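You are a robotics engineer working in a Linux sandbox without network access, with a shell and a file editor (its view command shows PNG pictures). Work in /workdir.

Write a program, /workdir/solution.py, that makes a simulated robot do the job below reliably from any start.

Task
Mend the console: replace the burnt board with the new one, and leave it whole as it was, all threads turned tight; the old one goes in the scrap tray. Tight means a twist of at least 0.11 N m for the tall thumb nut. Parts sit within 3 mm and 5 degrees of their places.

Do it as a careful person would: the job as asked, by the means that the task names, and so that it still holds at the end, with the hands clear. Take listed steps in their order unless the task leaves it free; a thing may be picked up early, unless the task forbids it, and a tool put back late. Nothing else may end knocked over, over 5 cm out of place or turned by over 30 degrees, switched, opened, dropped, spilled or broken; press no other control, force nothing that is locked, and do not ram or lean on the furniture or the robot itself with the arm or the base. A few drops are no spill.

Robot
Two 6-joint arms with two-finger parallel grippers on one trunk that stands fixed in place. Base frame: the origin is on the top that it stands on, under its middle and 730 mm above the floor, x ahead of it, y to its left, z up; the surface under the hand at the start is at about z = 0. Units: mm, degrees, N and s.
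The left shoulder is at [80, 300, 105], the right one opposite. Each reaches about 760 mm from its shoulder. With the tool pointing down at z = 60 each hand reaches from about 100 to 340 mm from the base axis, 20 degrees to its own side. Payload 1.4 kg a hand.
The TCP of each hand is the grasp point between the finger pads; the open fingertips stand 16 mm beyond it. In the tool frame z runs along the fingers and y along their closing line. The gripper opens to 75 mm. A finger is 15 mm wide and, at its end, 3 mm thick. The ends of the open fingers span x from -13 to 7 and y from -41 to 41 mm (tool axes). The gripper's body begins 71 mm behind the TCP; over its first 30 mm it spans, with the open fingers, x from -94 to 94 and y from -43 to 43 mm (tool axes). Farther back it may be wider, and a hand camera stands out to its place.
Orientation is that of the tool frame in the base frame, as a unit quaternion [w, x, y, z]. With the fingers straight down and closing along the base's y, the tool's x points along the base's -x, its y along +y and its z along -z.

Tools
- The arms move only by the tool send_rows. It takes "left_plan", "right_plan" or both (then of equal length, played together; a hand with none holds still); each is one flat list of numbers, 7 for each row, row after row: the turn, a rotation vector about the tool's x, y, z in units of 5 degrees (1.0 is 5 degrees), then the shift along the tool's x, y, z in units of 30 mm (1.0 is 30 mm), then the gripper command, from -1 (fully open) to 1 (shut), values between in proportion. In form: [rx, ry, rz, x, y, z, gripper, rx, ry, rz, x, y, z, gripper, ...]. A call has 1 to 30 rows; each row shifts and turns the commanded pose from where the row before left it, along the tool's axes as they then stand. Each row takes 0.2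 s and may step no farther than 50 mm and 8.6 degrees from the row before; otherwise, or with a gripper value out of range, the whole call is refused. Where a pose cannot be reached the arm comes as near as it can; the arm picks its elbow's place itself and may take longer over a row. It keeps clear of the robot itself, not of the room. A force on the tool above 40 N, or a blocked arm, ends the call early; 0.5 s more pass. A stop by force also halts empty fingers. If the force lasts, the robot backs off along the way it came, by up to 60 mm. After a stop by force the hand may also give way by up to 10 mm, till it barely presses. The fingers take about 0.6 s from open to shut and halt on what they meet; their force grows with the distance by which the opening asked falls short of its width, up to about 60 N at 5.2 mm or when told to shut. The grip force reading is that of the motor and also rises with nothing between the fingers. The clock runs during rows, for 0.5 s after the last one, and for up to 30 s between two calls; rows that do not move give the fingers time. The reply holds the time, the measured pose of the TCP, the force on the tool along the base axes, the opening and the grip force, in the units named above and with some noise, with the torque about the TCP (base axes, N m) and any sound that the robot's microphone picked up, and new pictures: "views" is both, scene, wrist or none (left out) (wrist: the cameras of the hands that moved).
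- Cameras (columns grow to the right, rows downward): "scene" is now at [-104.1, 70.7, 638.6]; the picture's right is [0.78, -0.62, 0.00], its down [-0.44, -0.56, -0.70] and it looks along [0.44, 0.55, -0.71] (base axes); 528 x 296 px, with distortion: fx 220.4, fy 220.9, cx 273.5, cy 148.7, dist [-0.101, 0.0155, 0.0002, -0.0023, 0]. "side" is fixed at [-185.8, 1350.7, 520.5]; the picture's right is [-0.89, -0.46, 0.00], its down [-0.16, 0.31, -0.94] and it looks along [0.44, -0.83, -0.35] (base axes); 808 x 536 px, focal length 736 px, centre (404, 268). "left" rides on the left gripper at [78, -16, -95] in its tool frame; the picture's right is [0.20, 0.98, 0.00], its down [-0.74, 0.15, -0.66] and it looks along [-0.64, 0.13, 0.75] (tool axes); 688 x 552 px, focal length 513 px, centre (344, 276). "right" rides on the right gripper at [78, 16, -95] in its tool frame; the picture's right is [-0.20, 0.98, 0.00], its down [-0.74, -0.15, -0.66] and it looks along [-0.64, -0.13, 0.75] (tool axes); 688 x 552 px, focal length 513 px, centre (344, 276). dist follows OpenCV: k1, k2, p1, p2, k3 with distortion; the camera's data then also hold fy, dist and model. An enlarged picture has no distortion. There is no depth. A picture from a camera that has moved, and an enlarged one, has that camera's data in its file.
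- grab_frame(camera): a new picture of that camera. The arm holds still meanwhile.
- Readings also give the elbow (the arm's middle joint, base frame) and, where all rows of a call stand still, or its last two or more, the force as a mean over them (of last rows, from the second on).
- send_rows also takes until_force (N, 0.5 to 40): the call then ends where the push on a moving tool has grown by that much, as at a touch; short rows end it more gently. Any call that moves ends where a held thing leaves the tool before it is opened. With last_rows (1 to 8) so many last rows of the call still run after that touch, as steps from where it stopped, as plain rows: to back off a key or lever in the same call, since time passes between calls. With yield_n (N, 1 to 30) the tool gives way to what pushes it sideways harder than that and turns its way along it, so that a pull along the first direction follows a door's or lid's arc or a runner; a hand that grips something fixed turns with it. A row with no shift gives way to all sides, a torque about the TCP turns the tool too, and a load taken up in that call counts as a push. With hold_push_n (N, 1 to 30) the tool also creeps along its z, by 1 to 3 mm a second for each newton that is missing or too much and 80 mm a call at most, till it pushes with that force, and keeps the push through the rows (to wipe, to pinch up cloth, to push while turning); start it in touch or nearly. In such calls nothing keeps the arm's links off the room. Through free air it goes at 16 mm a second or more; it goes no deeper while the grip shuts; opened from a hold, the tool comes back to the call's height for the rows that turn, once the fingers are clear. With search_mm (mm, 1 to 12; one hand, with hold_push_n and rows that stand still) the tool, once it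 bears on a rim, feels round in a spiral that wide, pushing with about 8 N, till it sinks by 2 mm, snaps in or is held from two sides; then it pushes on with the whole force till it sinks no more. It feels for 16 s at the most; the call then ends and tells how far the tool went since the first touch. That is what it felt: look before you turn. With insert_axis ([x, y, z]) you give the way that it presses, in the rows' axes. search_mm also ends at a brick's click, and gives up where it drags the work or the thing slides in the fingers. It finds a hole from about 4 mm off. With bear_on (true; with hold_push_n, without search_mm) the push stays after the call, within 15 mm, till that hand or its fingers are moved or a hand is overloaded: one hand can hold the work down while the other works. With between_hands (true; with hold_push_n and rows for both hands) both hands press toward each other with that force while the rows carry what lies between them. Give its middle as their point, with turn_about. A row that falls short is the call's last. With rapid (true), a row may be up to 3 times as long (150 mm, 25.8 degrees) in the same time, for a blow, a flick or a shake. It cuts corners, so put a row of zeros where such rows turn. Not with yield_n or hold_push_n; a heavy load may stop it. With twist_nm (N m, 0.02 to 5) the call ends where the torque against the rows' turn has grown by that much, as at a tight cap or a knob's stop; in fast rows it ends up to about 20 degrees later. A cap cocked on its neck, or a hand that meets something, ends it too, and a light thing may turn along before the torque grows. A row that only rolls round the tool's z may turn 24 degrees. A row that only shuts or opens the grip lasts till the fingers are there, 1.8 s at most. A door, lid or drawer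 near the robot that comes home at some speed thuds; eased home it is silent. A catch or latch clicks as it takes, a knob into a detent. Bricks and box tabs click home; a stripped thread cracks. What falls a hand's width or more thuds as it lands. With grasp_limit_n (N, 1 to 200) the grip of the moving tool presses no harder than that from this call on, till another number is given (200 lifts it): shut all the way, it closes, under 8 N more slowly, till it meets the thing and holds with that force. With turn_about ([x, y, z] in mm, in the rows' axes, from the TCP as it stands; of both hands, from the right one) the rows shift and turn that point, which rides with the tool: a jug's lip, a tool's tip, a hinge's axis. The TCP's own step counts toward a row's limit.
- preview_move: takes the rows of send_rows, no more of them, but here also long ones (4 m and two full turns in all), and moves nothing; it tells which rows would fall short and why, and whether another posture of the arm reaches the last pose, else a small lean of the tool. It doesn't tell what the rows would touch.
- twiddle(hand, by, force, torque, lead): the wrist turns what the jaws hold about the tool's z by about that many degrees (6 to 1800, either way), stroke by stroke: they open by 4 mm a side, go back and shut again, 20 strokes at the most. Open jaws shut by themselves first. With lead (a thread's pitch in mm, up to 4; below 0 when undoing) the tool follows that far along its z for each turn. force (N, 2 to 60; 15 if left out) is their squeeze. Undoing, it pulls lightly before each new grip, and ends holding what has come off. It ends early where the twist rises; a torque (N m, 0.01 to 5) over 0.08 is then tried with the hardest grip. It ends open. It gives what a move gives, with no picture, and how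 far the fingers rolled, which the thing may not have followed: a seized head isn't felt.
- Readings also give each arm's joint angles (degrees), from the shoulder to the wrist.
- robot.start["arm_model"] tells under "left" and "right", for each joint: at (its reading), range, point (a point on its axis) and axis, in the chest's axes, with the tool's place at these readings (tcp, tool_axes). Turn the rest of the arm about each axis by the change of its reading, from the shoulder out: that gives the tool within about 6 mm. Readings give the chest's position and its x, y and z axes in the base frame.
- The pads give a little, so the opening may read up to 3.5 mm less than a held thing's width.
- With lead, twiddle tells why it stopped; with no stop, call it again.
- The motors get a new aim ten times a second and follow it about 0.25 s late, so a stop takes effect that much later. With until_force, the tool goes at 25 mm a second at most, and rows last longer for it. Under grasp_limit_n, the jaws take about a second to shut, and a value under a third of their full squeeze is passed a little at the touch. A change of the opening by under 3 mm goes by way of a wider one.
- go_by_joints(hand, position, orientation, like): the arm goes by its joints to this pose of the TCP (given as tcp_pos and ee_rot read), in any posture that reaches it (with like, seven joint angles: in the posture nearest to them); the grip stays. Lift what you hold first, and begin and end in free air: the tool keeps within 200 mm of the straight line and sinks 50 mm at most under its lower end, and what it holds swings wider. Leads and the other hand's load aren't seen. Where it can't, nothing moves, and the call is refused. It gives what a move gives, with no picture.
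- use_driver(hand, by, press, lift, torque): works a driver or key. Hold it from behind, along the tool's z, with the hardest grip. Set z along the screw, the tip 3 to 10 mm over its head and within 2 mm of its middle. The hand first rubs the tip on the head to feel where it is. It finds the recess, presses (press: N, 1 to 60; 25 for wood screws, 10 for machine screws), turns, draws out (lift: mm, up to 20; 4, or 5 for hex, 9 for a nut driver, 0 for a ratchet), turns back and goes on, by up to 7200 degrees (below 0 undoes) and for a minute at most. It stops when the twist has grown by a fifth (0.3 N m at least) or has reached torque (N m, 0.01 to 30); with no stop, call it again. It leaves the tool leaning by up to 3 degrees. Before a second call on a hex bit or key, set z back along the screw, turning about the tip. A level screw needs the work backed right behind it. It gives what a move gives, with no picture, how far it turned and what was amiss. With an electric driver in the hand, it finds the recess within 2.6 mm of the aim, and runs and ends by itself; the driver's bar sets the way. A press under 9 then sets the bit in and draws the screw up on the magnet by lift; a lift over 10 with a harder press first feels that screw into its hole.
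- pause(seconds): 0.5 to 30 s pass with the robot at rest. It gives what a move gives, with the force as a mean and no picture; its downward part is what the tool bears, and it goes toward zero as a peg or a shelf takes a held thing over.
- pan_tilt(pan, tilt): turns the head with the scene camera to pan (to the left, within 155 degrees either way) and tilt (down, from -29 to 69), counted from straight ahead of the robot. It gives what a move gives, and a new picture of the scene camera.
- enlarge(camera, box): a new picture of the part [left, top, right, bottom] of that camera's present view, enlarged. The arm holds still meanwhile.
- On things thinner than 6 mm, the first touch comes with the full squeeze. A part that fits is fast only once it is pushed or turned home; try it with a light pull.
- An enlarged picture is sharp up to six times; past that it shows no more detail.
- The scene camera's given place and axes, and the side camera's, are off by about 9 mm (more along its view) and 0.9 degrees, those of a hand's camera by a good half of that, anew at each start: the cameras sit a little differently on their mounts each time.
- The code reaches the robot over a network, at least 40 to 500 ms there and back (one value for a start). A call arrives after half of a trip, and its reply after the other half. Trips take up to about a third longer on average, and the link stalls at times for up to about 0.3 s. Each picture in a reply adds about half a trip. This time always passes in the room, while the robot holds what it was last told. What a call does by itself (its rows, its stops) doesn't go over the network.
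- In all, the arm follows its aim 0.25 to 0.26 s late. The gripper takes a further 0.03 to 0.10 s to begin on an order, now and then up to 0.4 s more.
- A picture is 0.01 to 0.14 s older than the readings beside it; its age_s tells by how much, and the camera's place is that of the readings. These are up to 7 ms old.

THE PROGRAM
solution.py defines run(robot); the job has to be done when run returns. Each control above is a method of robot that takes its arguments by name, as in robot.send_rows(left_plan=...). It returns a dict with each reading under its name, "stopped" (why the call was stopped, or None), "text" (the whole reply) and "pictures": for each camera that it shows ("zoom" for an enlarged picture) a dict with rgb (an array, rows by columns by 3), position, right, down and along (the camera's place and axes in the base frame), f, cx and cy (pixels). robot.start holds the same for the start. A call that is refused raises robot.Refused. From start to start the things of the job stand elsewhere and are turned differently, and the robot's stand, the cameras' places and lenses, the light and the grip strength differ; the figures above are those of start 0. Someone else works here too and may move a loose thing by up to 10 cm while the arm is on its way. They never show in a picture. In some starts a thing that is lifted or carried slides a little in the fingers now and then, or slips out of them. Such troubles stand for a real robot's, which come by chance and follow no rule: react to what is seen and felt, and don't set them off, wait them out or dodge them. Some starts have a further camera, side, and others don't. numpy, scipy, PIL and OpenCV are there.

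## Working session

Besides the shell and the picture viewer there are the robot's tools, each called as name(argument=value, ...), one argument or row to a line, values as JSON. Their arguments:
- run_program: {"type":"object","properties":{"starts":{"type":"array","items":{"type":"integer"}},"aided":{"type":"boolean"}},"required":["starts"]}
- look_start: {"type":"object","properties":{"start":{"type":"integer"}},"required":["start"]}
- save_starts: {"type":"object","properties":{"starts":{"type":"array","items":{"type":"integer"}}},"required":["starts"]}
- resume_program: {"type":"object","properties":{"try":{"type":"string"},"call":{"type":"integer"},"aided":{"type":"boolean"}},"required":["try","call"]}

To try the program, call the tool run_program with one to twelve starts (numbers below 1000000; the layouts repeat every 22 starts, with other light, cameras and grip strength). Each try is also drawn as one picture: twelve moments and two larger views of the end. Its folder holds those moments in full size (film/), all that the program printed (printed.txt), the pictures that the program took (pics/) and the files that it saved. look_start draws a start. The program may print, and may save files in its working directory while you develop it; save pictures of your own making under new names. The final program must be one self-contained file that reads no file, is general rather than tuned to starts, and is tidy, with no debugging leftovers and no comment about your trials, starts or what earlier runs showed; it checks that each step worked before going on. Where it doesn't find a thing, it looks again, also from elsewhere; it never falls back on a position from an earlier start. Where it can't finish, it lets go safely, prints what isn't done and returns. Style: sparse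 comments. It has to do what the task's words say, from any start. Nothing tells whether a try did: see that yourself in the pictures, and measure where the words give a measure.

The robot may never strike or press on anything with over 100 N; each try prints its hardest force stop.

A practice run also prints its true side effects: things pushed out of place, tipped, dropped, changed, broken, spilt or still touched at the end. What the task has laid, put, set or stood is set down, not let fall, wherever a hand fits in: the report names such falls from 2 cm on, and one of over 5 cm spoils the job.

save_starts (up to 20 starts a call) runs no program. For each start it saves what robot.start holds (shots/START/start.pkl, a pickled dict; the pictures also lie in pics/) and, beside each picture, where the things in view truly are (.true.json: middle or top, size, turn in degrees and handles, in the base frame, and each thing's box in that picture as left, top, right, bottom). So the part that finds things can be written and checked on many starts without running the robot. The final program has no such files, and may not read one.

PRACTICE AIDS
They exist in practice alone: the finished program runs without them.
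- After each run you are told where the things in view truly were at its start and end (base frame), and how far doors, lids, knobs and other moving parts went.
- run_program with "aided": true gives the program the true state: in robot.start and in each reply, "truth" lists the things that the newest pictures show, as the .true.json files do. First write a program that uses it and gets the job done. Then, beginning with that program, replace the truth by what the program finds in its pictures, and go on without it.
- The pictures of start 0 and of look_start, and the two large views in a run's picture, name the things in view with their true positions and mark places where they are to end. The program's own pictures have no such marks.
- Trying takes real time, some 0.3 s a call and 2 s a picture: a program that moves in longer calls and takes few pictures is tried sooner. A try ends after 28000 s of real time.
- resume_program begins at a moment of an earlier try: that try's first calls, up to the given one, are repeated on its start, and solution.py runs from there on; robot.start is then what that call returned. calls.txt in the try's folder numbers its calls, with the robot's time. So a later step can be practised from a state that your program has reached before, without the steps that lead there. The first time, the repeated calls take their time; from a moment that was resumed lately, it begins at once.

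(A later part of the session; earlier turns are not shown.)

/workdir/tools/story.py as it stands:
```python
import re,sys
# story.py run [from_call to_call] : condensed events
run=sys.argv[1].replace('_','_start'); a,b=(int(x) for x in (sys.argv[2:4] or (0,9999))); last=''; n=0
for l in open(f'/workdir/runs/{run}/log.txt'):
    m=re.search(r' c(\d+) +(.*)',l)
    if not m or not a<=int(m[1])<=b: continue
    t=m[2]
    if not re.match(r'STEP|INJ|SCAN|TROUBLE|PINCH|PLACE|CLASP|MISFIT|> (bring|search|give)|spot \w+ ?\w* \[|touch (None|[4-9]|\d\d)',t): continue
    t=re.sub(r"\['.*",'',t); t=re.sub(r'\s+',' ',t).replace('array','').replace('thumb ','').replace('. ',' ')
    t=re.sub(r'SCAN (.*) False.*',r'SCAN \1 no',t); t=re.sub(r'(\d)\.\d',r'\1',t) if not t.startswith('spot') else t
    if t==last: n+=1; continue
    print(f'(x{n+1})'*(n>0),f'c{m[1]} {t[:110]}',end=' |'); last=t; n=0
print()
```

```bash
cd /workdir && cat src/50_bench.py src/55_hands.py
```

```text
# The work place

MAT_TOP = 6.0
CELLS = np.arange(-60, 561, 5.0), np.arange(-340, 801, 5.0)


def on_bench(place):
    return 0 < place[0] < 540 and -300 < place[1] < 740


def sides_of(points):
    return ConvexHull(points[:, :2]).equations


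def outside(sides, points):
    """How far points are outside a convex outline, seen from above."""
    return (np.asarray(points)[..., :2] @ sides[:, :2].T + sides[:, 2]).max(-1)


class Thing:
    """waist: where the pads go; width, squeeze: of the grip; seat: its place in the base; entry: how far above that it meets its guides."""
    # The ways in which it may come to lie: tilt, toward where, and how far above the mat
    lies = [(0, 0, 0), (0, 0, 30)] + [(tilt, way, 8) for tilt, step in ((25, 60), (50, 45), (85, 45), (150, 60), (180, 360))
                                      for way in range(0, 360, step)]

    def __init__(self, name, shape, waist=None, width=0, squeeze=200, seat=(), entry=0, seated=False):
        self.name, self.shape, self.waist, self.width, self.squeeze = name, shape, waist, width, squeeze
        self.seat, self.entry, self.seated, self.round = at(*seat), entry, seated, shape.period == 1
        self.pose = self.spot = None
        self.lost = self.askew = self.confirmed = False
        low, high = shape.corners.min(0), shape.corners.max(0)
        self.bulk = lattice(*(np.linspace(a, b, int((b - a) / 25) + 2) for a, b in zip(low, high)))
        self.radius, self.height = norm(shape.corners[:, :2], axis=1).max(), high[2]
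        self.slack = 0 if waist is None else self.height - waist[2] + 6  # how far it can slide before it leaves the fingers
        self.berth = max(14, self.slack + 3) + 0.1 * self.radius

    @property
    def flips(self):
        return (0, 180) if not self.round else (0,) if self.seated else range(0, 360, 30)

    @property
    def middle(self):
        return apply(self.pose, self.shape.middle)

    @property
    def play(self):
        """How much wider than it the fingers open."""
        return 20 if self.seated or self.height > 30 else 13

    def looks(self, pose):
        return self.shape

    def resting(self, turn):
        """The thing so turned, lying on the origin."""
        return at(*-apply(turn, self.shape.middle)[:2], -apply(turn, self.shape.corners)[:, 2].min()) @ turn

    def grasp(self, flip):
        return at(*self.waist, flip) @ at(z=10) @ DOWN

    def covers(self, points, margin, pose=None):
        return outside(sides_of(apply(self.pose if pose is None else pose, self.bulk)), points) < margin


class Nut(Thing):
    """The shiny thumb nut, which looks different in each way that it can lie."""
    lies = [(0, 0, 0), (0, 0, 30), (180, 0, 0), (180, 0, 30), (80, 0, 0), (80, 0, 12)]

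    def looks(self, pose):
        return nut_shape('upright' if tilt_of(pose) < 30 else 'on its side' if tilt_of(pose) < 150 else 'on its head')


class Bench:
    """Knows where the things are, and finds them again."""

    def __init__(self, robot):
        self.robot, self.head = robot, np.array(robot.start['pictures']['scene']['position'])
        self.left, self.right = Arm(robot, 'left'), Arm(robot, 'right')
        self.base = Thing('console', base_shape(), seated=True)
        self.shell = Thing('top shell', shell_shape(), (0, 24, 28.5), 31.5, 200, (0, 0, 24), 4.8, True)
        self.cartridge = Thing('cartridge', cartridge_shape(), (0, 0, 57), 13.5, 40, (0, 24, 12), 46, True)
        self.nut = Nut('thumb nut', nut_shape(), (0, 0, 15.3), 18.2, 30, (-18, -28, 19.8), 2.8, True)
        self.old = Thing('burnt board', board_shape(True), (-16, -4, 10.5), 19.5, 40, (-38, -28, 14), 8.6, True)
        self.new = Thing('new board', board_shape(False), (-16, -4, 10.5), 19.5, 40, (-38, -28, 14), 8.6)
        self.tray = Thing('scrap tray', tray_shape())
        self.things = [self.base, self.shell, self.cartridge, self.nut, self.old, self.new, self.tray]
        self.head_error, self.mat, self.random = np.eye(4), None, np.random.default_rng(0)
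        self.grounds = {name: np.zeros([len(c) for c in CELLS], bool) for name in ('mat', 'wood')}

    def others(self, thing):
        return [other for other in self.things if other is not thing and other.pose is not None]

    def move(self, thing, pose):
        thing.pose = pose
        for part in self.things:
            if thing.seated and part.seated:
                part.pose = pose @ inv(thing.seat) @ part.seat

    def seat_of(self, thing):
        return self.base.pose @ thing.seat

    def placed(self, view, thing, pose):
        """The thing, and what is joined to it, as seen from a camera."""
        shape, pose = thing.looks(pose), inv(view.pose) @ pose
        inside = (self.nut, self.old, self.new) if self.shell.seated else ()
        mates = [t for t in self.things if thing.seated and t.seated and t is not thing and t not in inside]
        return [(shape, pose)] + [(t.shape, pose @ inv(thing.seat) @ t.seat) for t in mates]

    def landmark(self, thing):
        if not thing.seated:
            return thing
        return self.shell if self.shell.seated else self.base

    def headroom(self, points, thing, margin):
        """How far each set of points is above the mat and above all things near it but one."""
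        floor = np.full(points.shape[:-1], MAT_TOP)
        for other in self.others(thing):
            floor = np.maximum(floor, other.covers(points, margin) * apply(other.pose, other.bulk)[:, 2].max())
        return (points[..., 2] - floor).min(-1)

    def clearance(self, T, thing, width):
        """How far the fingers, opened for this width, are from the mat and from all things but the one they are to hold."""
        fingers = finger_shape(round(width) + thing.play)
        points = apply(T, np.r_[fingers.points[::4], fingers.corners])
        return min(points[:, 2].min() - MAT_TOP,
                   *((apply(inv(other.pose), points) @ solid.planes[:, :3].T + solid.planes[:, 3]).max(1).min()
                     for other in self.others(thing) if other.covers(T[:3, 3], 80) for solid in other.shape.solids), 20)

    def fits(self, arm, thing, T, lift=25, spare=0):
        """Whether the hand can get to a pose; where it leans, it needs free mat beside it."""
        tilt, body = tilt_of(T @ DOWN), apply(T, GRIPPER_BODY)
        if tilt > 45 or tilt > 20 and (outside(self.mat, body).max() > 30 - spare or self.headroom(body, thing, 12 + spare) < 9):
            return False
        return arm.reaches(T, lift)

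    def travel(self, arm, goal):
        """Swings across to a pose: high if the hand is empty, and with a load no higher than it has to."""
        if norm(gap_between(arm.tool, goal)[[0, 1, 3, 4, 5]]) < 25:
            return arm.go(goal, step=12)
        end, step, outline = arm.posture(goal), 16 if arm.held else 28, arm.outline()
        length = norm(np.diff([arm.fk(q)[:2, 3] for q in np.linspace(arm.q, end, 9)], axis=0), axis=1).sum()
        swing = end - arm.q
        count = int(max(length / step, abs(swing[5] - swing[0]) / 6, norm(gap_between(arm.tool, goal)[3:]) / 8)) + 2
        way = np.array([arm.bent(arm.fk(q)) for q in np.linspace(arm.q, end, count)])
        heights = way[:, 2, 3] - self.headroom(np.array([apply(T, outline) for T in way]), arm.held, 18)
        heights += arm.held.berth if arm.held else 20
        heights[2:-2] = np.maximum(heights[2:-2], 0 if arm.held else 115)
        apart = abs(np.arange(count) - np.arange(count)[:, None])
        heights = (heights - np.maximum(apart - 1, 0) * step).max(1)
        way[:, 2, 3] = np.max([heights, way[0, 2, 3] - apart[0] * step, way[-1, 2, 3] - apart[-1] * step], 0)
        arm.go(*way, goal, step=1.5 * step)

    def rest(self, arm):
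        if arm.mount is not None:
            self.travel(arm, arm.around(280, 60 if arm is self.left else 0, 155))

    def glance(self, x, y, share=0.48):
        """An enlarged view of the scene camera round a point, which also tells where the bench is bare."""
        dx, dy, dz = np.array([x, y, 0]) - self.head
        pan, tilt = np.degrees(np.arctan2(dy, dx)), min(np.degrees(np.arctan2(-dz, np.hypot(dx, dy))), 68)
        whole = self.robot.pan_tilt(pan=float(pan), tilt=float(tilt))['pictures']['scene']
        self.head, size = np.array(whole['position']), np.array(whole['rgb'].shape[1::-1])
        box = np.r_[size * (1 - share) / 2, size * (1 + share) / 2].astype(int).tolist()
        picture = self.robot.enlarge(camera='scene', box=box)['pictures']['zoom']
        view = View(picture, self.head_error @ camera_pose(picture))
        number, shown = view.place(view.project(apply(inv(view.pose), lattice(*CELLS, [3.0]))))
        for name, seen in self.grounds.items():
            seen |= (shown & (view.blurred(name, 3).ravel()[number] > 0.5)).reshape(seen.shape)
        return view

    def spot_in(self, view, thing):
        """The likeliest pose of a thing in a view of the scene camera, and its score."""
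        z, yaw = MAT_TOP + thing.seated * thing.seat[2, 3], 0 if thing.pose is None else yaw_of(thing.pose)
        placed = self.placed(view, thing, at(*view.on_level(view.centre[None], z)[0], yaw))
        for pose, score in locate_colours(view, placed, np.array([8, 8, 0.1, 0.1, 0.1, 8]), min(400, 2.3e5 / view.f)):
            if self.vacant((view.pose @ pose)[:3, 3], thing):
                return level(view.pose @ pose), score
        return None, 0

    def vacant(self, place, thing):
        rivals = [other for other in self.others(thing) if other.height < 20 or not (thing.lost or thing.askew)]
        return on_bench(place) and (thing.seated or not any(other.covers(place, 0) for other in rivals))

    def patches(self, view, thing):
        """Places on the bench that have the colours of a small thing."""
        width = int(thing.radius * view.f / 750)
        strength = sum(view.blurred(NAMES[colour], width) for colour in {s.colour for s in thing.shape.solids[:2]})
        peaks = np.argwhere((strength > 0.15) & (strength == cv2.dilate(strength, np.ones((4 * width,) * 2))))
        peaks = peaks[np.argsort(-strength[tuple(peaks.T)])]
        return [place for place in view.on_level(peaks[:, ::-1], MAT_TOP + thing.height / 2) if self.vacant(place, thing)][:3]

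    def search(self, things, points):
        """Looks from the head, with the left arm swung to one side or another, until each thing is seen well."""
        best = {thing: (None, 0.5) for thing in things}

        def weigh(view, thing):
            best[thing] = max(best[thing], self.spot_in(view, thing), key=itemgetter(1))

        self.rest(self.right)
        for radius, bearing in ((350, 105), (370, -10), (230, 60), (350, -70)):
            self.travel(self.left, self.left.around(radius, bearing, 135))
            for view in [self.glance(*point) for point in points]:
                for thing in things:
                    if thing.radius > 50:
                        weigh(view, thing)
                        continue
                    for place in self.patches(view, thing):
                        if best[thing][1] < 0.67:
                            weigh(self.glance(*place[:2], 0.17), thing)
            if all(score > 0.67 for _, score in best.values()):
                break
        for thing, (pose, _) in best.items():
            if pose is None:
                raise Trouble(f'the {thing.name} is nowhere to be seen')
            self.move(thing, pose)

    def fit(self, arm, thing, view, guess, reach, tries=None):
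        """A thing's pose in a camera, with the share of its edges that were met; one board doesn't pass for the other."""
        placed, twin = self.placed(view, thing, guess), {self.old: self.new, self.new: self.old}.get(thing)
        if placed[0][0] is nut_shape('on its side'):
            return self.fit_toppled(view, placed, reach)
        tilt = 0.2 if thing is self.nut else 9 if thing.lost else 5 if thing.askew else arm.bend_doubt
        pose, share = locate(view, placed, np.array([8, 8, 4 + 4 * thing.askew, tilt, tilt, max(tilt, 5)]), reach, tries=tries)
        if pose is None or (tilt_of(view.pose @ pose) > 3 + 3 * tilt and not thing.askew):
            return None, 0
        if twin and tilt_of(view.pose @ pose) < 70 and resemblance(view, [(twin.shape, pose)]) > resemblance(view, [(thing.shape, pose)]):
            return None, 0
        return pose, share

    def fit_toppled(self, view, placed, reach):
        """On its side the nut has no sharp edges, so it is told by its colour and its glint."""
        found = [(score + np.clip(0.45 * glint(view, placed[0][0], pose) - 0.04, 0, 0.13), pose)
                 for pose, score in locate_colours(view, placed, np.array([4, 5, 5, 8, 1.5, 0.1]), reach)]
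        score, pose = max(found, key=itemgetter(0))
        return (self.rested(view, self.nut, pose), score - 0.25) if score > 0.86 else (None, 0)

    def rested(self, view, thing, pose):
        """A pose in a camera, moved along the line of sight to where the thing lies on what is under it."""
        poses = [at(*share * apply(pose, thing.shape.middle)) @ pose for share in np.arange(-0.2, 0.2, 0.005)]
        points = np.array([apply(view.pose @ pose, thing.shape.wire[::23]) for pose in poses])
        rays = points.reshape(-1, 3) - 1e4 * UP
        rays /= norm(rays, axis=1)[:, None]
        depth = cast(rays, [(other.shape, at(z=-1e4) @ other.pose) for other in self.others(thing) if other is not self.tray])[0]
        floor = np.maximum(1e4 + depth * rays[:, 2], MAT_TOP).reshape(len(poses), -1)
        return poses[np.argmax(points[..., 2].min(1) <= np.median(floor, 1))]

    def see(self, arm, thing, view=None, reach=0):
        """Fits a thing in a view of the hand; tells how far it was from where it was expected, or None."""
        view = view or arm.look()
        if arm.held:
            self.see_held(arm, view)
            view.hide(arm.held.shape, inv(arm.mount) @ arm.in_hand)
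        if thing is self.tray:
            view.hide(self.cartridge.shape, inv(view.pose) @ self.cartridge.pose, 12)
            pose, share = locate_tray(view, thing.pose), 0
        else:
            pose, share = self.fit(arm, thing, view, thing.pose, reach)
        if pose is None:
            return None
        if share > 0.7 and thing is not self.nut and not thing.askew:
            arm.level_by(view.pose @ pose)
            arm.bend_doubt = 0.8
        before, middle, pose = thing.pose, thing.middle, arm.tool @ arm.mount @ pose
        self.move(thing, pose if thing.askew else level(pose))
        return norm([*(thing.middle - middle)[:2], gap_between(before, thing.pose)[5] * min(thing.radius / 35, 1)])

    def see_held(self, arm, view):
        """Sees how the held thing sits between the fingers, where it may have slid; tells whether it shows there."""
        thing, best = arm.held, 0
        if thing.askew:
            return False
        grasp = thing.grasp(180 * (arm.in_hand[1, 1] < 0))
        flat = inv(grasp @ twist(untwist(inv(arm.in_hand @ grasp)) * [1, 0, 1, 0, 1, 0]))
< truncated lines 275-364 >
...) == 1 + stats[1:, 4].argmax()])

    def free_spot(self, thing, near, suits):
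        """A bare place with room round it, for which suits(pose) holds; small things stay on the mat."""
        cells = lattice(*CELLS, [0.0])
        mat = np.uint8(outside(self.mat, cells) < 1).reshape(self.grounds['mat'].shape)
        bare = cv2.morphologyEx(mat | self.grounds['wood'], cv2.MORPH_CLOSE, np.ones((7, 7))) if thing is self.shell else mat.copy()
        for other in self.others(thing):
            for pose in (other.pose, other.spot):
                if pose is not None:
                    margin = 25 if self.cartridge in (thing, other) else 15 if other is self.new else 5
                    bare[other.covers(cells, margin, pose).reshape(bare.shape)] = 0
        room = 5 * distance_transform_edt(np.pad(bare, 1))[1:-1, 1:-1]
        spots, options = cells[(cells % 15 == 0).all(1) & (room.ravel() > 0)], []
        # The backs of the fingers need a wide berth from the tall cartridge, which topples at a touch
        crowding = sum(np.maximum(150 - norm((spots - other.middle)[:, :2], axis=1), 0)
                       for other in self.others(thing) if self.cartridge in (thing, other))
        for yaw in yaw_of(near) + np.arange(0, 360, 20):
            index = ((spots[:, None] + apply(at(yaw=yaw), thing.bulk[thing.bulk[:, 2] < 1]) - cells[0]) / 5).round().astype(int)
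            index = tuple(index[..., k].clip(0, room.shape[k] - 1) for k in (0, 1))
            margin = room[index].min(1)
            score = np.minimum(margin, 35) - 0.1 * norm(spots[:, :2] - near[:2, 3], axis=1) - 8 * (mat[index].min(1) == 0)
            score -= 0.03 * abs(wrap(yaw - yaw_of(near))) + 0.6 * crowding
            options += [(s, (*p[:2], MAT_TOP, yaw)) for s, p, m in zip(score, spots, margin) if m > 12]
        spots = (at(*spot) for _, spot in sorted(options, reverse=True))
        return next((spot for spot in spots if self.left.polar(spot)[0] > 200 and suits(spot)), None)


# Handling

Hold = namedtuple('Hold', 'grasp width proper')


def pinched(points, margin):
    """Those of the points, given in the tool's frame, that lie between the fingers with this margin."""
    x, _, z = points.T
    return points[(z < 16 - margin) & (x < 7 - margin) & (x > margin - 5.3 - 0.82 * (16 - z))]


class Handler(Bench):
    """Picks things up, sets them down and fits them into the console."""

    def flips(self, arm, thing, *poses):
        """The ways round in which the hand can hold a thing properly at all these poses, the easiest first."""
        options = []
        for flip in thing.flips:
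            grasps = [pose @ thing.grasp(flip) for pose in poses]
            room = 5 if thing.seated else min(self.clearance(grasps[0], thing, thing.width), 5)
            if (room > -1.5 or not thing.askew) and all(self.fits(arm, thing, grasp) for grasp in grasps):
                options.append((max(abs(arm.roll(grasp)) for grasp in grasps) - 50 * room, flip))
        return [flip for _, flip in sorted(options)]

    def pinches(self, thing, lean):
        """Holds on a thing that lies anyhow, with their costs; a hand that leans toward the thing's top helps to right it."""
        shape = thing.shape
        for anchor in apply(thing.pose, self.random.uniform(shape.corners.min(0), shape.corners.max(0), (2000, 3))):
            bearing, side = self.random.uniform(0, 360), self.random.choice([-1, 1])
            grasp = inv(thing.pose) @ at(*anchor, bearing) @ tipped(side * lean) @ at(z=10) @ DOWN
            points = apply(inv(grasp), shape.wire)
            sure, maybe = pinched(points, 3), pinched(points, -2.5)
            width = np.ptp(sure[:, 1]) if len(sure) else 0
            if 9 < width < 63 and np.ptp(maybe[:, 1]) < width + 2.5:
                low, high = (sure[side * sure[:, 1] > (side * sure[:, 1]).max() - 0.5] for side in (-1, 1))
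                skew = norm(low[:, None, ::2] - high[:, ::2], axis=2).min() / width
                grasp = grasp @ at(y=(low[0, 1] + high[0, 1]) / 2)
                cost = 80 * skew + 6 * (np.ptp(maybe[:, 1]) - width) + 0.6 * norm(apply(grasp, [0, 0, 10]) - shape.middle)
                yield cost + 0.25 * lean + (thing is not self.old) * max(tilt_of(grasp @ DOWN) - 42, 0), Hold(grasp, width, False)

    def pinch(self, arm, thing):
        options = [(cost + 8 * max(2.5 - self.clearance(thing.pose @ hold.grasp, thing, hold.width), 0), hold)
                   for lean in (0, 22, 30, 37) for cost, hold in sorted(self.pinches(thing, lean), key=itemgetter(0))[:120]]
        return next((hold for _, hold in sorted(options, key=itemgetter(0)) if self.fits(arm, thing, thing.pose @ hold.grasp)), None)

    def choose(self, arm, thing, *later, anyhow=False):
        flips = self.flips(arm, thing, thing.pose, *later)
        if flips:
            return Hold(thing.grasp(flips[0]), thing.width, True)
        return self.pinch(arm, thing) if anyhow and thing.askew else None

    def clasp(self, arm, thing, hold):
        """Shuts the fingers, which centres the thing between them; tells whether they hold it."""
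        off = twist(untwist(inv(thing.pose @ hold.grasp) @ arm.tool) * [1, 0, 1, 0, 1, 0])
        arm.grip(0, thing.squeeze)
        thing.confirmed = False
        if abs(arm.gap - hold.width) < (3 if hold.proper else 5):
            arm.held, arm.least_gap, thing.askew = thing, hold.width - 5 if hold.proper else 5, not hold.proper
            arm.in_hand = inv((thing.grasp(0) if thing.round and hold.proper else hold.grasp) @ off)
        else:
            arm.grip(hold.width + thing.play)
            arm.go(raised(arm.tool, 30), step=8)
        return arm.held is thing

    def take(self, arm, thing, hold):
        """One try at closing the fingers on a thing; it ends early if the thing isn't where it was expected."""
        def grasp(height=0):
            return raised(thing.pose @ hold.grasp, height)

        arm.opening = 75 if thing.height > 30 or hold.width > 30 else 50
        if not self.sighted(arm, thing, grasp(42)):
            return False
        arm.opening = min(hold.width + thing.play, 75)
        arm.go(grasp(16), step=8)
        arm.settle(grasp(16), 1.5)
        moved = self.see(arm, self.landmark(thing))
        if thing.confirmed if moved is None else moved < 6:
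            for _ in range(2):
                arm.go(grasp(), step=4)
                if arm.tool[2, 3] < grasp(7)[2, 3]:
                    arm.settle(grasp(), 1.2, 3)
                    return self.clasp(arm, thing, hold)
                arm.relax()
                arm.grip(hold.width + 5)
            thing.askew, thing.confirmed = not thing.seated, False
            arm.go(grasp(42), step=8)
            self.hunt(arm, self.landmark(thing))
        else:
            arm.go(raised(arm.tool, 26))
        return False

    def grab(self, thing, *later, anyhow=False):
        """Takes a thing in the left hand so that it can go to the later poses; if need be it is first righted or brought nearer."""
        for _ in range(12):
            hold = self.choose(self.left, thing, *later, anyhow=anyhow)
            if not hold:
                self.bring(thing)
            elif self.take(self.left, thing, hold):
                return
        raise Trouble(f'the fingers do not get hold of the {thing.name}')

    def bring(self, thing):
        for arm in (self.left, self.right):
            hold = None if thing.seated else self.choose(arm, thing, anyhow=True)
            if hold:
                break
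        else:
            raise Trouble(f'the {thing.name} is out of reach')
        if arm is self.right:
            self.rest(self.left)
        if arm.mount is None:
            arm.calibrate()
        if self.take(arm, thing, hold):
            self.lift(arm)
            self.put_aside(arm)
        if arm is self.right:
            self.rest(arm)

    def lift(self, arm):
        """Draws the held thing straight up, pulling harder step by step if it sticks."""
        thing, start = arm.held, arm.tool
        for pull in (8, 16, 24, 32, 42):
            arm.go(raised(start, pull), step=4, learn=0)
            if arm.tool[2, 3] - start[2, 3] > 5:
                break
        else:
            raise Trouble(f'the {thing.name} does not come loose')
        height = max(12 + thing.seated * thing.entry, arm.tool[2, 3] - start[2, 3])
        thing.seated = False
        arm.go(raised(start, height), step=5)

    def release(self, arm):
        thing = arm.held
        pose = arm.tool @ arm.in_hand
        thing.pose = self.seat_of(thing) if thing.seated else pose if thing.askew else level(pose)
        arm.relax()
        arm.held = None
        arm.grip(arm.gap + 17)
        arm.go(raised(arm.tool, 34), step=8)

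    def set_down(self, arm, pose):
        """Lowers the held thing until it is borne, and lets go; tells whether the place was clear for that."""
        thing = arm.held
        self.travel(arm, raised(pose @ inv(arm.in_hand), thing.berth))
        doubt = 10 if self.see_held(arm, arm.look()) else max(thing.slack, 10)
        goal = pose @ inv(arm.in_hand)
        if tilt_of(goal @ DOWN) > 15 and not self.fits(arm, thing, goal):
            return False
        arm.go(raised(goal, doubt + 1), step=5)
        above = arm.touch(goal, 18)
        if above is None or above > doubt:
            arm.go(raised(goal, 30 + doubt), step=8)
            return False
        self.release(arm)
        toppling, thing.askew = thing.askew, thing is self.shell
        if toppling or self.see(arm, thing) is None:
            thing.lost = True
            self.recover(arm, thing)
        return True

    def righted(self, arm, lean):
        """The held thing lying on the origin, as upright as it gets with the hand leaning by this much."""
        hand = inv(arm.in_hand) @ DOWN
        return arm.held.resting(tipped(-max(tilt_of(hand) - lean, 0), leaning_of(hand)))

    def suits(self, arm, pose):
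        """Whether the held thing can be laid there, and taken up again by the left hand."""
        thing, spare = arm.held, 15
        if not self.fits(arm, thing, pose @ inv(arm.in_hand), 45, spare):
            return False
        if tilt_of(pose) > 12:
            again = at(*apply(pose, thing.shape.middle), leaning_of(pose)) @ tipped(33)
            return any(self.fits(self.left, thing, again @ at(z=10, yaw=flip) @ DOWN, spare=spare) for flip in (0, 180))
        seats = [] if thing is self.nut else [self.seat_of(thing)]
        farther = at(yaw=self.left.polar(pose)[1])[:3, 0] * (35 if arm is self.right else 0)
        return all(self.flips(self.left, thing, at(*farther) @ level(pose) @ at(yaw=turn), *seats) for turn in (-12, 12))

    def clear_place(self, arm):
        for lean in (42, 32, 18):
            lie = self.righted(arm, lean)
            spot = self.free_spot(arm.held, arm.tool @ arm.in_hand @ inv(lie), lambda spot: self.suits(arm, spot @ lie))
            if spot is not None:
                return spot @ lie
        raise Trouble(f'there is no room for the {arm.held.name}')

    def put_aside(self, arm):
        thing = arm.held
        for _ in range(3):
            pose = self.clear_place(arm)
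            if self.set_down(arm, pose):
                thing.spot = None
                return
            blocked = Thing('obstacle', thing.shape)
            blocked.pose = pose
            self.things.append(blocked)
        raise Trouble(f'there is no clear place for the {thing.name}')

    def recover(self, arm, thing):
        """Finds a thing that has fallen, on its seat or anywhere round about."""
        fell = thing.pose
        arm.go(raised(arm.tool, 25), step=8)
        arm.grip(60)
        if norm((fell - self.seat_of(thing))[:2, 3]) < 12 and tilt_of(fell) < 20:
            self.travel(arm, raised(self.seat_of(thing) @ inv(arm.in_hand), 45))
            off = self.misfit(arm, thing)
            if off is not None and (abs(off) < [3, 3, 6, 4, 4, 5]).all():
                thing.pose, thing.seated, thing.lost = self.seat_of(thing), True, False
                return
        thing.pose, thing.askew = at(*thing.middle[:2], MAT_TOP, yaw_of(fell)), True
        self.hunt(arm, thing)
        thing.lost = False

    def regroup(self):
        """After trouble: sets down what the hands hold and finds what has fallen."""
        for arm in (self.right, self.left):
            if arm.held and arm.held.seated:
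                self.release(arm)
            elif arm.held:
                self.put_aside(arm)
            for thing in self.things:
                if thing.lost and (arm is self.left or self.left.polar(thing.pose)[0] > 430) and arm.mount is not None:
                    self.recover(arm, thing)
        self.rest(self.right)

    def above_seat(self, height, x=0.0, y=0.0):
        """The tool's pose that brings the held thing's foot there, even where the tool has to lean."""
        arm = self.left
        foot = self.seat_of(arm.held) @ at(x, y, height)
        reached = arm.bent(arm.fk(arm.posture(foot @ inv(arm.in_hand)))) @ arm.in_hand
        return at(*(foot - reached)[:3, 3]) @ foot @ inv(arm.in_hand)

    def feel_in(self, home):
        """Lines the held thing up above its seat and feels it in; home() takes it the rest of the way and tells whether it went."""
        arm, thing = self.left, self.left.held
        entry = thing.entry

        def off():
            return untwist(inv(self.seat_of(thing)) @ arm.tool @ arm.in_hand)

        for height in (14, 8, 4, 3, 3, 3, 3):
            arm.go(self.above_seat(entry + height), step=4 if height < 10 else 10)
            if thing is self.shell:
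                self.see_held(arm, arm.look())
            else:
                self.see(arm, self.landmark(self.base))
            if height < 5 and norm(off()[:2]) < 0.7 + 0.006 * thing.radius and abs(off()[5]) < 1:
                break
        arm.go(self.above_seat(entry - 4), step=2, learn=0, rest=2)
        for quarter in range(10):
            if off()[2] < entry - 1.5:
                break
            ways, radius = np.radians(90 * quarter + np.array([30, 60, 90])), 1.2 + 0.3 * quarter
            arm.go(*[self.above_seat(entry - 4, radius * np.cos(way), radius * np.sin(way)) for way in ways], step=2, learn=0)
        if (off()[2] < entry - 1.5 or thing in (self.shell, self.nut)) and home():
            return True
        arm.go(raised(arm.tool, entry + 5 - off()[2]), step=4, learn=0)
        return False

    def insert(self, home):
        thing = self.left.held
        for _ in range(6):
            self.find(self.left, self.landmark(self.base), lambda: self.above_seat(thing.entry + max(20, thing.slack)))
            if tilt_of(self.above_seat(0) @ DOWN) > 15:
                raise Trouble(f'the {thing.name} has swung round in the fingers')
            if self.feel_in(home):
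                return
        raise Trouble(f'the {thing.name} does not go into its place')
```

```bash
cd /workdir && sed -n 225,330p src/50_bench.py
```

```text
        if pose is None or (tilt_of(view.pose @ pose) > 3 + 3 * tilt and not thing.askew):
            return None, 0
        if twin and tilt_of(view.pose @ pose) < 70 and resemblance(view, [(twin.shape, pose)]) > resemblance(view, [(thing.shape, pose)]):
            return None, 0
        return pose, share

    def fit_toppled(self, view, placed, reach):
        """On its side the nut has no sharp edges, so it is told by its colour and its glint."""
        found = [(score + np.clip(0.45 * glint(view, placed[0][0], pose) - 0.04, 0, 0.13), pose)
                 for pose, score in locate_colours(view, placed, np.array([4, 5, 5, 8, 1.5, 0.1]), reach)]
        score, pose = max(found, key=itemgetter(0))
        return (self.rested(view, self.nut, pose), score - 0.25) if score > 0.86 else (None, 0)

    def rested(self, view, thing, pose):
        """A pose in a camera, moved along the line of sight to where the thing lies on what is under it."""
        poses = [at(*share * apply(pose, thing.shape.middle)) @ pose for share in np.arange(-0.2, 0.2, 0.005)]
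        points = np.array([apply(view.pose @ pose, thing.shape.wire[::23]) for pose in poses])
        rays = points.reshape(-1, 3) - 1e4 * UP
        rays /= norm(rays, axis=1)[:, None]
        depth = cast(rays, [(other.shape, at(z=-1e4) @ other.pose) for other in self.others(thing) if other is not self.tray])[0]
        floor = np.maximum(1e4 + depth * rays[:, 2], MAT_TOP).reshape(len(poses), -1)
        return poses[np.argmax(points[..., 2].min(1) <= np.median(floor, 1))]

    def see(self, arm, thing, view=None, reach=0):
        """Fits a thing in a view of the hand; tells how far it was from where it was expected, or None."""
        view = view or arm.look()
        if arm.held:
            self.see_held(arm, view)
            view.hide(arm.held.shape, inv(arm.mount) @ arm.in_hand)
        if thing is self.tray:
            view.hide(self.cartridge.shape, inv(view.pose) @ self.cartridge.pose, 12)
            pose, share = locate_tray(view, thing.pose), 0
        else:
            pose, share = self.fit(arm, thing, view, thing.pose, reach)
        if pose is None:
            return None
        if share > 0.7 and thing is not self.nut and not thing.askew:
            arm.level_by(view.pose @ pose)
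            arm.bend_doubt = 0.8
        before, middle, pose = thing.pose, thing.middle, arm.tool @ arm.mount @ pose
        self.move(thing, pose if thing.askew else level(pose))
        return norm([*(thing.middle - middle)[:2], gap_between(before, thing.pose)[5] * min(thing.radius / 35, 1)])

    def see_held(self, arm, view):
        """Sees how the held thing sits between the fingers, where it may have slid; tells whether it shows there."""
        thing, best = arm.held, 0
        if thing.askew:
            return False
        grasp = thing.grasp(180 * (arm.in_hand[1, 1] < 0))
        flat = inv(grasp @ twist(untwist(inv(arm.in_hand @ grasp)) * [1, 0, 1, 0, 1, 0]))
        for slide, swing, odds in ((0, 1, 0.15), (0.4, 1, 0.05), (0.8, 1, 0.05), (-0.2, 1, 0.05), (0, 6, 0), (0.5, 10, 0)):
            guess = inv(arm.mount) @ at(z=slide * thing.slack) @ flat
            swing = 0.3 if thing is self.nut else swing
            spread = np.array([0.7 + 0.4 * swing, 0.6, max(0.3 * thing.slack, 3) if slide else 2, min(swing, 1), swing, 1])
            pose, share = locate(view, [(thing.shape, guess)], spread, least=0.5 if thing is self.nut else 0.42)
            if pose is not None and share + odds > best:
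                arm.in_hand, best = arm.mount @ pose, share + odds
            if best > 0.8:
                break
        return best > 0

    def scan(self, arm, thing):
        """Looks over the whole view for a loose thing, however it lies and whatever it lies on; tells whether it is there."""
        view, best, support = arm.look(), None, 0
        before, middle, askew, thing.askew = thing.pose, thing.middle, thing.askew, True
        for tilt, way, height in thing.lies:
            guess = at(*thing.middle[:2], MAT_TOP + height, yaw_of(thing.pose)) @ thing.resting(tipped(tilt, way))
            pose, share = self.fit(arm, thing, view, guess, 150, 7)
            if share > 0.57 and (thing.radius > 50 or view.shows(view.project(apply(pose, thing.shape.middle)))):
                met = (share - 0.4) * len(visible_edges(view, self.placed(view, thing, view.pose @ pose))[0])
                if met > support and not (best is not None and thing is self.nut and tilt % 180):
                    best, support = view.pose @ pose, met
                if share > 0.72 and tilt_of(view.pose @ pose) < 90:
                    break
        thing.askew = askew or (best is not None and tilt_of(best) > 8)
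        if best is None:
            return False
        thing.pose = best
        for other in (self.base, self.shell, self.tray):
            if thing.radius < 50 and other.pose is not None and other.covers(thing.middle, 45):
                self.see(arm, self.landmark(other), view)
        if self.see(arm, thing, view) is None:
            thing.pose = before
            return False
        thing.confirmed = norm((thing.middle - middle)[:2]) < 10
        return True

    def lookout(self, arm, thing, roll):
        radius, bearing = arm.polar(arm.around(*arm.polar(thing.pose), 0, roll) @ at(30))
        return arm.around(np.clip(radius, 180, 350), np.clip(bearing, -110, 110), 135, roll)

    def hunt(self, arm, thing):
        """Looks for a thing from higher up and from several sides, and then with the head."""
        arm.opening, last_place = 0 if arm.held else 75, thing.pose[:2, 3]
        for tries in range(3):
            if tries:
                self.search([thing], [last_place])
                if arm is self.right:
                    self.rest(self.left)
            for roll in (0, 80, -80):
                self.travel(arm, self.lookout(arm, thing, roll))
                loose = not thing.seated and thing is not self.tray
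                if self.scan(arm, thing) if loose else self.see(arm, thing, reach=150) is not None:
                    return
        raise Trouble(f'the hand does not find the {thing.name}')
```

```bash
cd /workdir && cat src/40_arm.py
```

```text
# Moving

JOINTS = [0, 1, 3, 4, 5, 6]
FRICTION = np.array([0.3, 1.0, 0.85, 0.7, 0.45, 0.55])
MOUNTS = {'left': [78.1, -16.4, -94.5, -34.31, -28.0, 74.72], 'right': [78.1, 16.4, -94.5, -29.46, -36.24, 96.82]}
UP = np.array([0, 0, 1.0])
GRIPPER_BODY = lattice(np.linspace(-94, 94, 9), [-43, 0, 43], [-71])


class Trouble(Exception):
    pass


def raised(T, height):
    return at(z=height) @ T


class Arm:
    """One soft arm. Its aim runs ahead of each joint by a learnt lead, and its readings are bent to match what it sees."""

    def __init__(self, robot, hand):
        self.robot, self.hand = robot, hand
        model = robot.start['arm_model'][hand]
        chest = np.array(robot.start['chest position'])
        self.zero = np.array(model['at'])[JOINTS]
        self.range = np.array(model['range'])[JOINTS].T
        self.points = np.array(model['point'])[JOINTS] + chest
        self.axes = np.array(model['axis'])[JOINTS]
        self.axes /= norm(self.axes, axis=1)[:, None]
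        self.flange = at(*model['tcp'] + chest)
        self.flange[:3, :3] = Rotation.from_matrix(np.array(model['tool_axes']).T).as_matrix()
        self.leads = np.array([FRICTION, -FRICTION])
        self.bend, self.bend_doubt = np.zeros(3), 3.0
        self.opening, self.squeeze, self.sound = 75.0, 200, ''
        self.held = self.in_hand = self.least_gap = self.mount = None
        self.note(robot.start)
        self.aim = self.q

    def fk(self, q, jacobian=False):
        T, axes, points = np.eye(4), [], []
        turns = Rotation.from_rotvec(self.axes * np.radians(q - self.zero)[:, None]).as_matrix()
        for point, axis, turn in zip(self.points, self.axes, turns):
            axes.append(T[:3, :3] @ axis)
            points.append(apply(T, point))
            step = np.eye(4)
            step[:3, :3], step[:3, 3] = turn, point - turn @ point
            T = T @ step
        T = T @ self.flange
        if jacobian:
            return T, np.c_[np.radians(np.cross(axes, T[:3, 3] - np.array(points))), axes].T
        return T

    def ik(self, T, seed):
        """Joint angles for a reading; out of reach, the tool leans rather than falls short."""
        low, high = self.range + [[2], [-2]]
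        q, weight = np.clip(seed, low, high), np.array([1, 1, 1, 0.3, 0.3, 0.3])
        for _ in range(40):
            now, J = self.fk(q, True)
            J, error = J * weight[:, None], gap_between(now, T) * weight
            free = np.ones(6, bool)
            for _ in range(2):
                step = np.linalg.solve((J * free).T @ (J * free) + 1e-3 * np.eye(6), (J * free).T @ error)
                free &= ~(((q <= low) & (step < 0)) | ((q >= high) & (step > 0)))
            q = np.clip(q + step * min(1, 15 / max(abs(step).max(), 1e-9)), low, high)
            if abs(step).max() < 0.003:
                break
        return q

    def polar(self, T):
        x, y = T[:2, 3] - self.points[0, :2]
        return np.hypot(x, y), np.degrees(np.arctan2(y, x))

    def around(self, radius, bearing, z, roll=0):
        return at(*self.points[0, :2], z, bearing) @ at(radius, yaw=roll) @ DOWN

    def bent(self, T, sign=1):
        turn = twist(np.r_[0, 0, 0, sign * apply(at(yaw=self.polar(T)[1]), self.bend)])
        return at(*T[:3, 3]) @ turn @ at(*-T[:3, 3]) @ T

    def level_by(self, pose):
        """Takes the tilt out of the readings that makes this level thing look askew."""
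        error = np.degrees(np.cross(pose[:3, 2], UP))
        self.bend = self.bend + apply(at(yaw=-self.polar(self.reading)[1]), error)

    @property
    def tool(self):
        return self.bent(self.reading)

    def roll(self, T):
        return wrap(yaw_of(T @ DOWN) - self.polar(T)[1])

    def posture(self, T):
        return self.ik(self.bent(T, -1), np.array([-self.polar(T)[1], 15, 95, 65, 90, self.roll(T)]))

    def reaches(self, T, lift=25):
        radius, bearing = self.polar(T)
        if not 125 < radius < 500 or abs(bearing) > 110 or abs(self.roll(T)) > 112:
            return False
        if norm(gap_between(self.bent(self.fk(self.posture(raised(T, lift)))), raised(T, lift))) > 1:
            return False
        if radius > 175 + 4 * tilt_of(T @ DOWN):
            return True
        way = np.linspace(self.aim, self.posture(T), 10)
        return 'body' not in self.robot.preview_move(**self.plan(map(self.row, way, way[1:])))['text']

    def note(self, reply):
        w, x, y, z = reply[self.hand + '_ee_rot']
        self.reading = at(*reply[self.hand + '_tcp_pos'])
        self.reading[:3, :3] = Rotation.from_quat([x, y, z, w]).as_matrix()
        q = np.array(reply[self.hand + '_joint angles'])[JOINTS]
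        now, J = self.fk(q, True)
        self.q = q + np.linalg.solve(J.T @ J + 0.3 * np.eye(6), J.T @ gap_between(now, self.reading))
        self.gap = reply[self.hand + '_finger_gap']
        self.force = np.array(reply.get(self.hand + '_mean force', reply[self.hand + '_ft_force']))
        self.torque = reply[self.hand + '_moment'][2]
        self.sound = reply.get('heard') or self.sound

    def reset(self, q):
        """Puts the robot's aim where this program takes it to be."""
        T = self.fk(q)
        x, y, z, w = Rotation.from_matrix(T[:3, :3]).as_quat().tolist()
        self.note(self.robot.go_by_joints(hand=self.hand, position=T[:3, 3].tolist(), orientation=[w, x, y, z],
                                          like=np.insert(q, 2, 0).tolist()))
        self.aim = q

    def calibrate(self):
        """Finds out from the sight of the fingers how the hand's camera is mounted."""
        nominal, best = inv(twist(np.array(MOUNTS[self.hand]))), 0.5
        for radius in (300, 250, 200):
            self.reset(self.posture(self.around(radius, self.polar(self.reading)[1], 150)))
            pose, share = locate_fingers(View(self.picture()), finger_shape(self.gap), nominal)
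            if share > best:
                best, self.mount = share, inv(pose)
            if best > 0.85:
                break
        if self.mount is None:
            raise Trouble(f'the {self.hand} camera does not show the fingers')

    def picture(self):
        return self.robot.grab_frame(camera=self.hand)['pictures'][self.hand]

    def look(self):
        view = View(self.picture(), self.tool @ self.mount)
        view.hide(finger_shape(self.gap), inv(self.mount))
        view.hidden[-40:] = True
        return view

    def outline(self):
        """Points on the hand and its load, in the tool's frame."""
        points = [finger_shape(max(self.gap, self.opening)).corners, GRIPPER_BODY]
        if self.held:
            points.append(apply(self.in_hand, self.held.bulk))
        return np.concatenate(points)

    def row(self, start, end):
        step = untwist(inv(self.fk(start)) @ self.fk(end))
        return np.r_[step[3:] / 5, step[:3] / 30, 1 - self.opening / 37.5]

    def plan(self, rows):
        return {self.hand + '_plan': np.ravel(list(rows)).tolist()}

    def play(self, aims, rapid=False, **options):
        """Sends joint aims as rows; tells whether a stop on torque ended them."""
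        aims, stopped = list(np.clip(aims, self.range[0] + 0.3, self.range[1] - 0.3)), None
        while aims and not stopped:
            rows = []
            while aims and len(rows) < 30:
                aim = aims.pop(0)
                while norm(self.row(self.aim, aim)[:6].reshape(2, 3), axis=1).max() > (4.8 if rapid else 1.6):
                    aims.insert(0, aim)
                    aim = (self.aim + aim) / 2
                rows.append(self.row(self.aim, aim))
                self.aim = aim
            reply = self.robot.send_rows(**self.plan(rows), views='none', rapid=rapid, **options)
            self.note(reply)
            stopped = reply['stopped']
            if stopped or 'out of reach' in reply['text']:
                self.resume()
        if self.held and self.gap < self.least_gap:
            thing, self.held = self.held, None
            thing.pose, thing.seated, thing.lost = self.tool @ self.in_hand, False, True
            raise Trouble(f'the {thing.name} has slipped from the fingers')
        if stopped and 'torque' not in stopped:
            raise Trouble(stopped)
        return bool(stopped)

    def resume(self):
        for rise in (0, 10, 30):
            with suppress(self.robot.Refused):
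                return self.reset(self.ik(raised(self.reading, rise), self.q) + self.leads.mean(0))
        self.aim = self.q

    def follow(self, path, learn=0.7, rest=0, **options):
        """Runs through joint angles, leading each joint by its friction."""
        there, way, aims = self.q, np.zeros(6), []
        aim = np.clip(self.aim, self.q + self.leads[1], self.q + self.leads[0])
        for q in path:
            up, down = q > there + 0.06, q < there - 0.06
            aim = np.select([up, down], q + self.leads, aim)
            there, way = np.where(up | down, q, there), np.select([up, down], [1, -1], way)
            aims.append(aim)
        if len(aims) == 1:
            aims.insert(0, (self.aim + aim) / 2)
        stopped = self.play(aims + [aim] * rest, **options)
        self.lesson = np.clip(there - self.q, -0.8, 0.8) * np.where([way > 0, way < 0], 1, 0.4 * abs(way))
        self.learn(learn)
        return stopped

    def learn(self, share):
        leads = self.leads + share * self.lesson
        self.leads = np.clip(leads.mean(0), -1, 1) + np.clip((leads[0] - leads[1]) / 2, 0.5 * FRICTION, 1.4 * FRICTION) * [[1], [-1]]

    def line(self, poses, step=30, turn=6.5):
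        """Joint angles through the poses: straight over short ways, else swinging round the shoulder at an even height."""
        path, start = [], self.q
        for end in map(self.posture, poses):
            A, B = self.fk(start), self.fk(end)
            shift, swing = B[:3, 3] - A[:3, 3], end - start
            turning = max(norm(gap_between(A, B)[3:]), abs(swing[5] - swing[0]))
            count = int(max(norm(shift) / step, turning / turn)) + 1
            axes = slice(0, 3) if norm(shift[:2]) < 60 else slice(2, 3)
            for share in np.arange(1, count + 1) / count:
                T = self.fk(start + share * swing)
                T[axes, 3] = (A[:3, 3] + share * shift)[axes]
                path.append(self.ik(T, start + share * swing))
            start = end
        return path

    def go(self, *poses, step=30, **options):
        self.follow(self.line(poses, step), **options)

    def settle(self, T, within=1.0, tries=4):
        goal = self.posture(T)
        for _ in range(tries):
            error = gap_between(self.reading, self.fk(goal))
            if norm(error[:2]) < within and abs(error[2]) < 2 * within and norm(error[3:]) < within:
                return
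            self.follow([goal])

    def grip(self, opening, squeeze=None):
        options = {}
        if squeeze and squeeze != self.squeeze:
            self.squeeze = options['grasp_limit_n'] = squeeze
        self.opening = min(opening, 75)
        self.play([self.aim] * 2, **options)

    def relax(self):
        self.play([self.q + self.leads.mean(0)] * 2)

    def push(self, depth, step=3):
        """Aims below (above, if negative) where the tool is, and so presses with about 0.8 N for each mm it is kept from."""
        T = self.tool
        self.follow(self.line([raised(T, -depth)], step), learn=0, rest=3)
        return T[2, 3] - self.tool[2, 3]

    def touch(self, T, beyond=8, step=3):
        """Sinks toward a pose until something bears the tool; tells how far above the pose that is, or None."""
        height = self.tool[2, 3] - T[2, 3]
        while height > -beyond:
            height -= step
            self.follow([self.posture(raised(T, height))], learn=0, rest=2)
            above = self.tool[2, 3] - T[2, 3]
            if above - height > 2.5 and self.force[2] > 2.5:
                return above
            self.learn(0.5 * (self.force[2] < 2))
        return None
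```

```bash
cd /workdir && python3 tools/story.py 029_179 520 610 | cut -c1-220 | head -120
```

```text
 c543 MISFIT nut [0 0 0 0 0 0] | c543 STEP 7 put the top shell on | c563 TROUBLE the console has been moved  | c563 PLACE top shell [195 90 6 -75] tilt 0 lean 0 | c574 STEP 7 put the top shell on | c592 TROUBLE the conso
```

```bash
cd /workdir && sed -n 330,370p src/50_bench.py; grep -n "c54[3-9]\|c55\|c56[0-4]" runs/029_start179/log.txt | cut -c1-260 | head -80
```

```text
    def sighted(self, arm, thing, pose):
        """Goes to a pose; tells whether the thing is where it was expected, and if not, finds it.
        A place that has been confirmed from above counts even if the thing doesn't show from here."""
        mark = self.landmark(thing)
        self.travel(arm, pose)
        moved = self.see(arm, mark, reach=120)
        if moved is None and not mark.confirmed:
            self.hunt(arm, mark)
            return False
        return (moved or 0) < 12

    def find(self, arm, thing, pose):
        """Brings the hand to pose(), which depends on where the thing is."""
        if not any(self.sighted(arm, thing, pose()) for _ in range(5)):
            raise Trouble(f'the hand does not get near the {thing.name}')

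    def misfit(self, arm, thing, sunk=0.0):
        """How far a part is off its seat, measured against the console in one picture; None if it doesn't show there."""
        view, seated, thing.seated = arm.look(), thing.seated, True
        if thing is not self.shell:
            self.see(arm, self.landmark(self.base), view)
            view.pose = arm.tool @ arm.mount
        tilt = 0.3 if thing is self.nut else 3
        seat = raised(self.seat_of(thing), -sunk)
        placed = [(thing.shape, inv(view.pose) @ seat), *self.placed(view, thing, self.seat_of(thing))[1:]]
        pose, _ = locate(view, placed, np.array([3, 3, 3, tilt, tilt, 3]))
        thing.seated = seated
        return None if pose is None else untwist(inv(seat) @ view.pose @ pose)

    def outline_mat(self):
        _, labels, stats, _ = cv2.connectedComponentsWithStats(cv2.erode(np.uint8(self.grounds['mat']), np.ones((3, 3))))
        if stats[1:, 4].max(initial=0) < 1000:
            raise Trouble('the mat is nowhere to be seen')
        self.mat = sides_of(lattice(*CELLS)[labels.ravel() == 1 + stats[1:, 4].argmax()])

    def free_spot(self, thing, near, suits):
        """A bare place with room round it, for which suits(pose) holds; small things stay on the mat."""
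        cells = lattice(*CELLS, [0.0])
        mat = np.uint8(outside(self.mat, cells) < 1).reshape(self.grounds['mat'].shape)
        bare = cv2.morphologyEx(mat | self.grounds['wood'], cv2.MORPH_CLOSE, np.ones((7, 7))) if thing is self.shell else mat.copy()
69:  99.1 c55     mv touch 1 [218.5  94.2  51.1 -75.4  -0.3   0.1] err [ 0.1 -0.6 -0.3 -0.   0.   0.2] F [-0.2 -0.6  0.8] M 0.04 gap 31.4
726:1067.1 c543   fit#136 console 0.85 [10.4  5.7 -1.8 -0.3 -1.3  0.8]
727:1067.1 c543   see console [356.6 217.4   9.6 -75.2]  10.6 bend [-0.3  5.7]
728:1067.1 c543   fit#137 thumb nut 0.76 [0.2 0.2 0.5 0.  0.  0.2]
729:1067.1 c543   MISFIT thumb nut [0.2 0.2 0.5 0.  0.  0.2]
730:1067.1 c543 STEP 7 put the top shell on
731:1070.2 c544     mv go 5 [377.9 221.   86.3 -74.9  -0.1   0.1] err [-1.9 -2.5 -0.8 -0.2 -0.1  0.4] F [-2.6 -0.6  0.6] M 0.03 gap 74.7
732:1070.2 c545   fit#138 console 0.69 [-8.1  1.2 -1.3 -0.2 -0.1  0.3]
733:1070.2 c545   see console [355.7 225.5   8.3 -74.9]  8.2 bend [-0.3  5.7]
734:1074.1 c546     mv go 4 [379.7 231.1  77.4 -74.9  -0.1  -0.3] err [ 0.8 -0.7  2.6  0.2 -0.1  0.1] F [-0.4 -0.1  0.5] M 0.03 gap 74.7
735:1074.1 c547   fit#139 console 0.65 [-1.6 -1.4  0.2 -0.5  0.1 -0.1]
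736:1074.1 c547   see console [353.9 226.8   8.5 -75.1]  2.2 bend [-0.3  5.7]
737:1078.7 c548     mv go 10 [224.  102.6  89.2 -75.4   0.5  -3.1] err [-1.3  0.3  1.4  0.3  0.1  0.3] F [ 1.6 -2.   0.7] M -0.02 gap 74.7
738:1078.7 c549   fit#140 top shell 0.82 [  3.3 -10.6   2.7  -1.1  -0.2  -0.1]
739:1078.7 c549   see top shell [192.3  92.3   9.7 -75.8] tilt 3 10.8 bend [-0.3  5.7]
740:1080.8 c550     mv go 4 [218.2  97.4  64.  -75.4   0.9  -2.7] err [ 1.7  0.7  0.2  0.4 -0.5  0.4] F [0.6 0.3 2. ] M 0.01 gap 51.8
741:1082.0 c551     mv settle 1 [218.   94.8  63.6 -75.9   1.1  -2.1] err [ 1.5 -1.9 -0.2 -0.2 -0.3 -0.1] F [ 0.7 -1.7  0.1] M 0.05 gap 51.8
742:1083.2 c552     mv settle 1 [216.5  98.2  63.2 -75.8   1.6  -2.6] err [-0.   1.5 -0.6  0.3  0.1  0. ] F [ 1.6 -1.4  0.9] M 0.01 gap 51.8
743:1084.5 c553     mv settle 1 [217.4  95.4  63.8 -76.    1.3  -2. ] err [ 0.9 -1.3  0.  -0.3 -0.1 -0.1] F [ 0.7 -0.2 -1. ] M -0.02 gap 51.8
744:1085.7 c554     mv settle 1 [215.1  96.6  64.2 -75.8   1.6  -2.2] err [-1.4 -0.1  0.4 -0.1  0.2  0. ] F [ 2.  -2.   0.8] M -0.04 gap 51.8
745:1085.7 c555   fit#141 top shell 0.80 [ 4.6  0.4  0.8  0.1 -0.7  0.2]
746:1085.7 c555   see top shell [193.9  87.9  10.3 -75.6] tilt 2 4.5 bend [-0.3  5.7]
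747:1088.1 c556     mv go 5 [218.8  92.3  48.8 -75.6   1.1  -1.7] err [ 1.  -0.5  0.3  0.1 -0.   0. ] F [0.4 0.7 1.2] M 0.0 gap 51.8
748:1089.4 c557    grip (0, 200) 31.4 [219.2  91.4  48.6 -75.5   1.   -1.4]
749:1090.8 c558     mv go 3 [219.5  91.6  55.3 -75.6   0.7  -1.5] err [ 0.3  0.2 -1.3  0.1 -0.4  0. ] F [ 0.4  1.1 -3.2] M -0.02 gap 31.4
750:1092.1 c559     mv go 2 [220.3  91.7  59.  -75.4   1.1  -1.4] err [ 1.1  0.3 -1.6 -0.   0.   0.2] F [-0.2 -0.8 -2.3] M 0.02 gap 31.4
751:1095.1 c560     mv go 11 [289.7 208.2 136.6 -75.3  -0.2   0.1] err [-0.6 -0.9  1.3 -0.1 -0.3 -0.2] F [ 0.8 -0.6 -2.5] M 0.02 gap 31.4
752:1095.1 c561   fit#142 top shell 0.79 [-2.1  0.  -1.2 -0.1  0.5  0. ]
753:1095.1 c561   HELD off [ -1.4 -90.6  63.9   0.2   0.3  -0.2] inhand [-2.5 -0.1 -1.6 -0.1 -0.4  0. ]
754:1095.1 c561   fit#143 console 0.80 [12.  -1.6 -0.  -0.3  0.1  0.2]
755:1095.1 c561   see console [356.2 214.8   8.8 -74.9]  12.2 bend [-0.2  5.4]
756:1097.0 c562     mv go 2 [291.6 195.6 135.  -75.4   0.4   0.2] err [-1.4  0.4 -1.9  0.2  0.5 -0.5] F [-1.6  1.3 -3.1] M -0.04 gap 31.4
757:1097.0 c563   fit#144 top shell 0.75 [-0.   0.   0.  -0.1  0.  -0. ]
758:1097.0 c563   HELD off [ -1.2 -91.6  62.3  -0.5   0.3  -0.5] inhand [-2.5 -0.1 -1.6 -0.1 -0.4 -0. ]
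759:1097.0 c563   fit#145 console 0.79 [ 2.2 -2.1 -1.4 -0.3  0.2 -0.5]
760:1097.0 c563   see console [355.5 211.9   7.8 -75.5]  3.0 bend [-0.1  5. ]
761:1097.0 c563 TROUBLE the console has been moved ['_run_module_as_main', '_run_code', '<module>', 'close_shell']
762:1097.0 c563  > regroup
763:1097.0 c563  > put_aside left
764:1097.0 c563  spot for top shell [195.   90.    6.  -75.4]
765:1097.0 c563   PLACE top shell [195.   90.    6.  -75.4] tilt 0 lean 0
766:1101.0 c564     mv go 10 [217.8  93.   69.6 -75.2  -0.1   0.7] err [-1.  -0.6 -2.  -0.3  0.1  0.2] F [-0.3 -0.7 -0.7] M 0.01 gap 31.4
```

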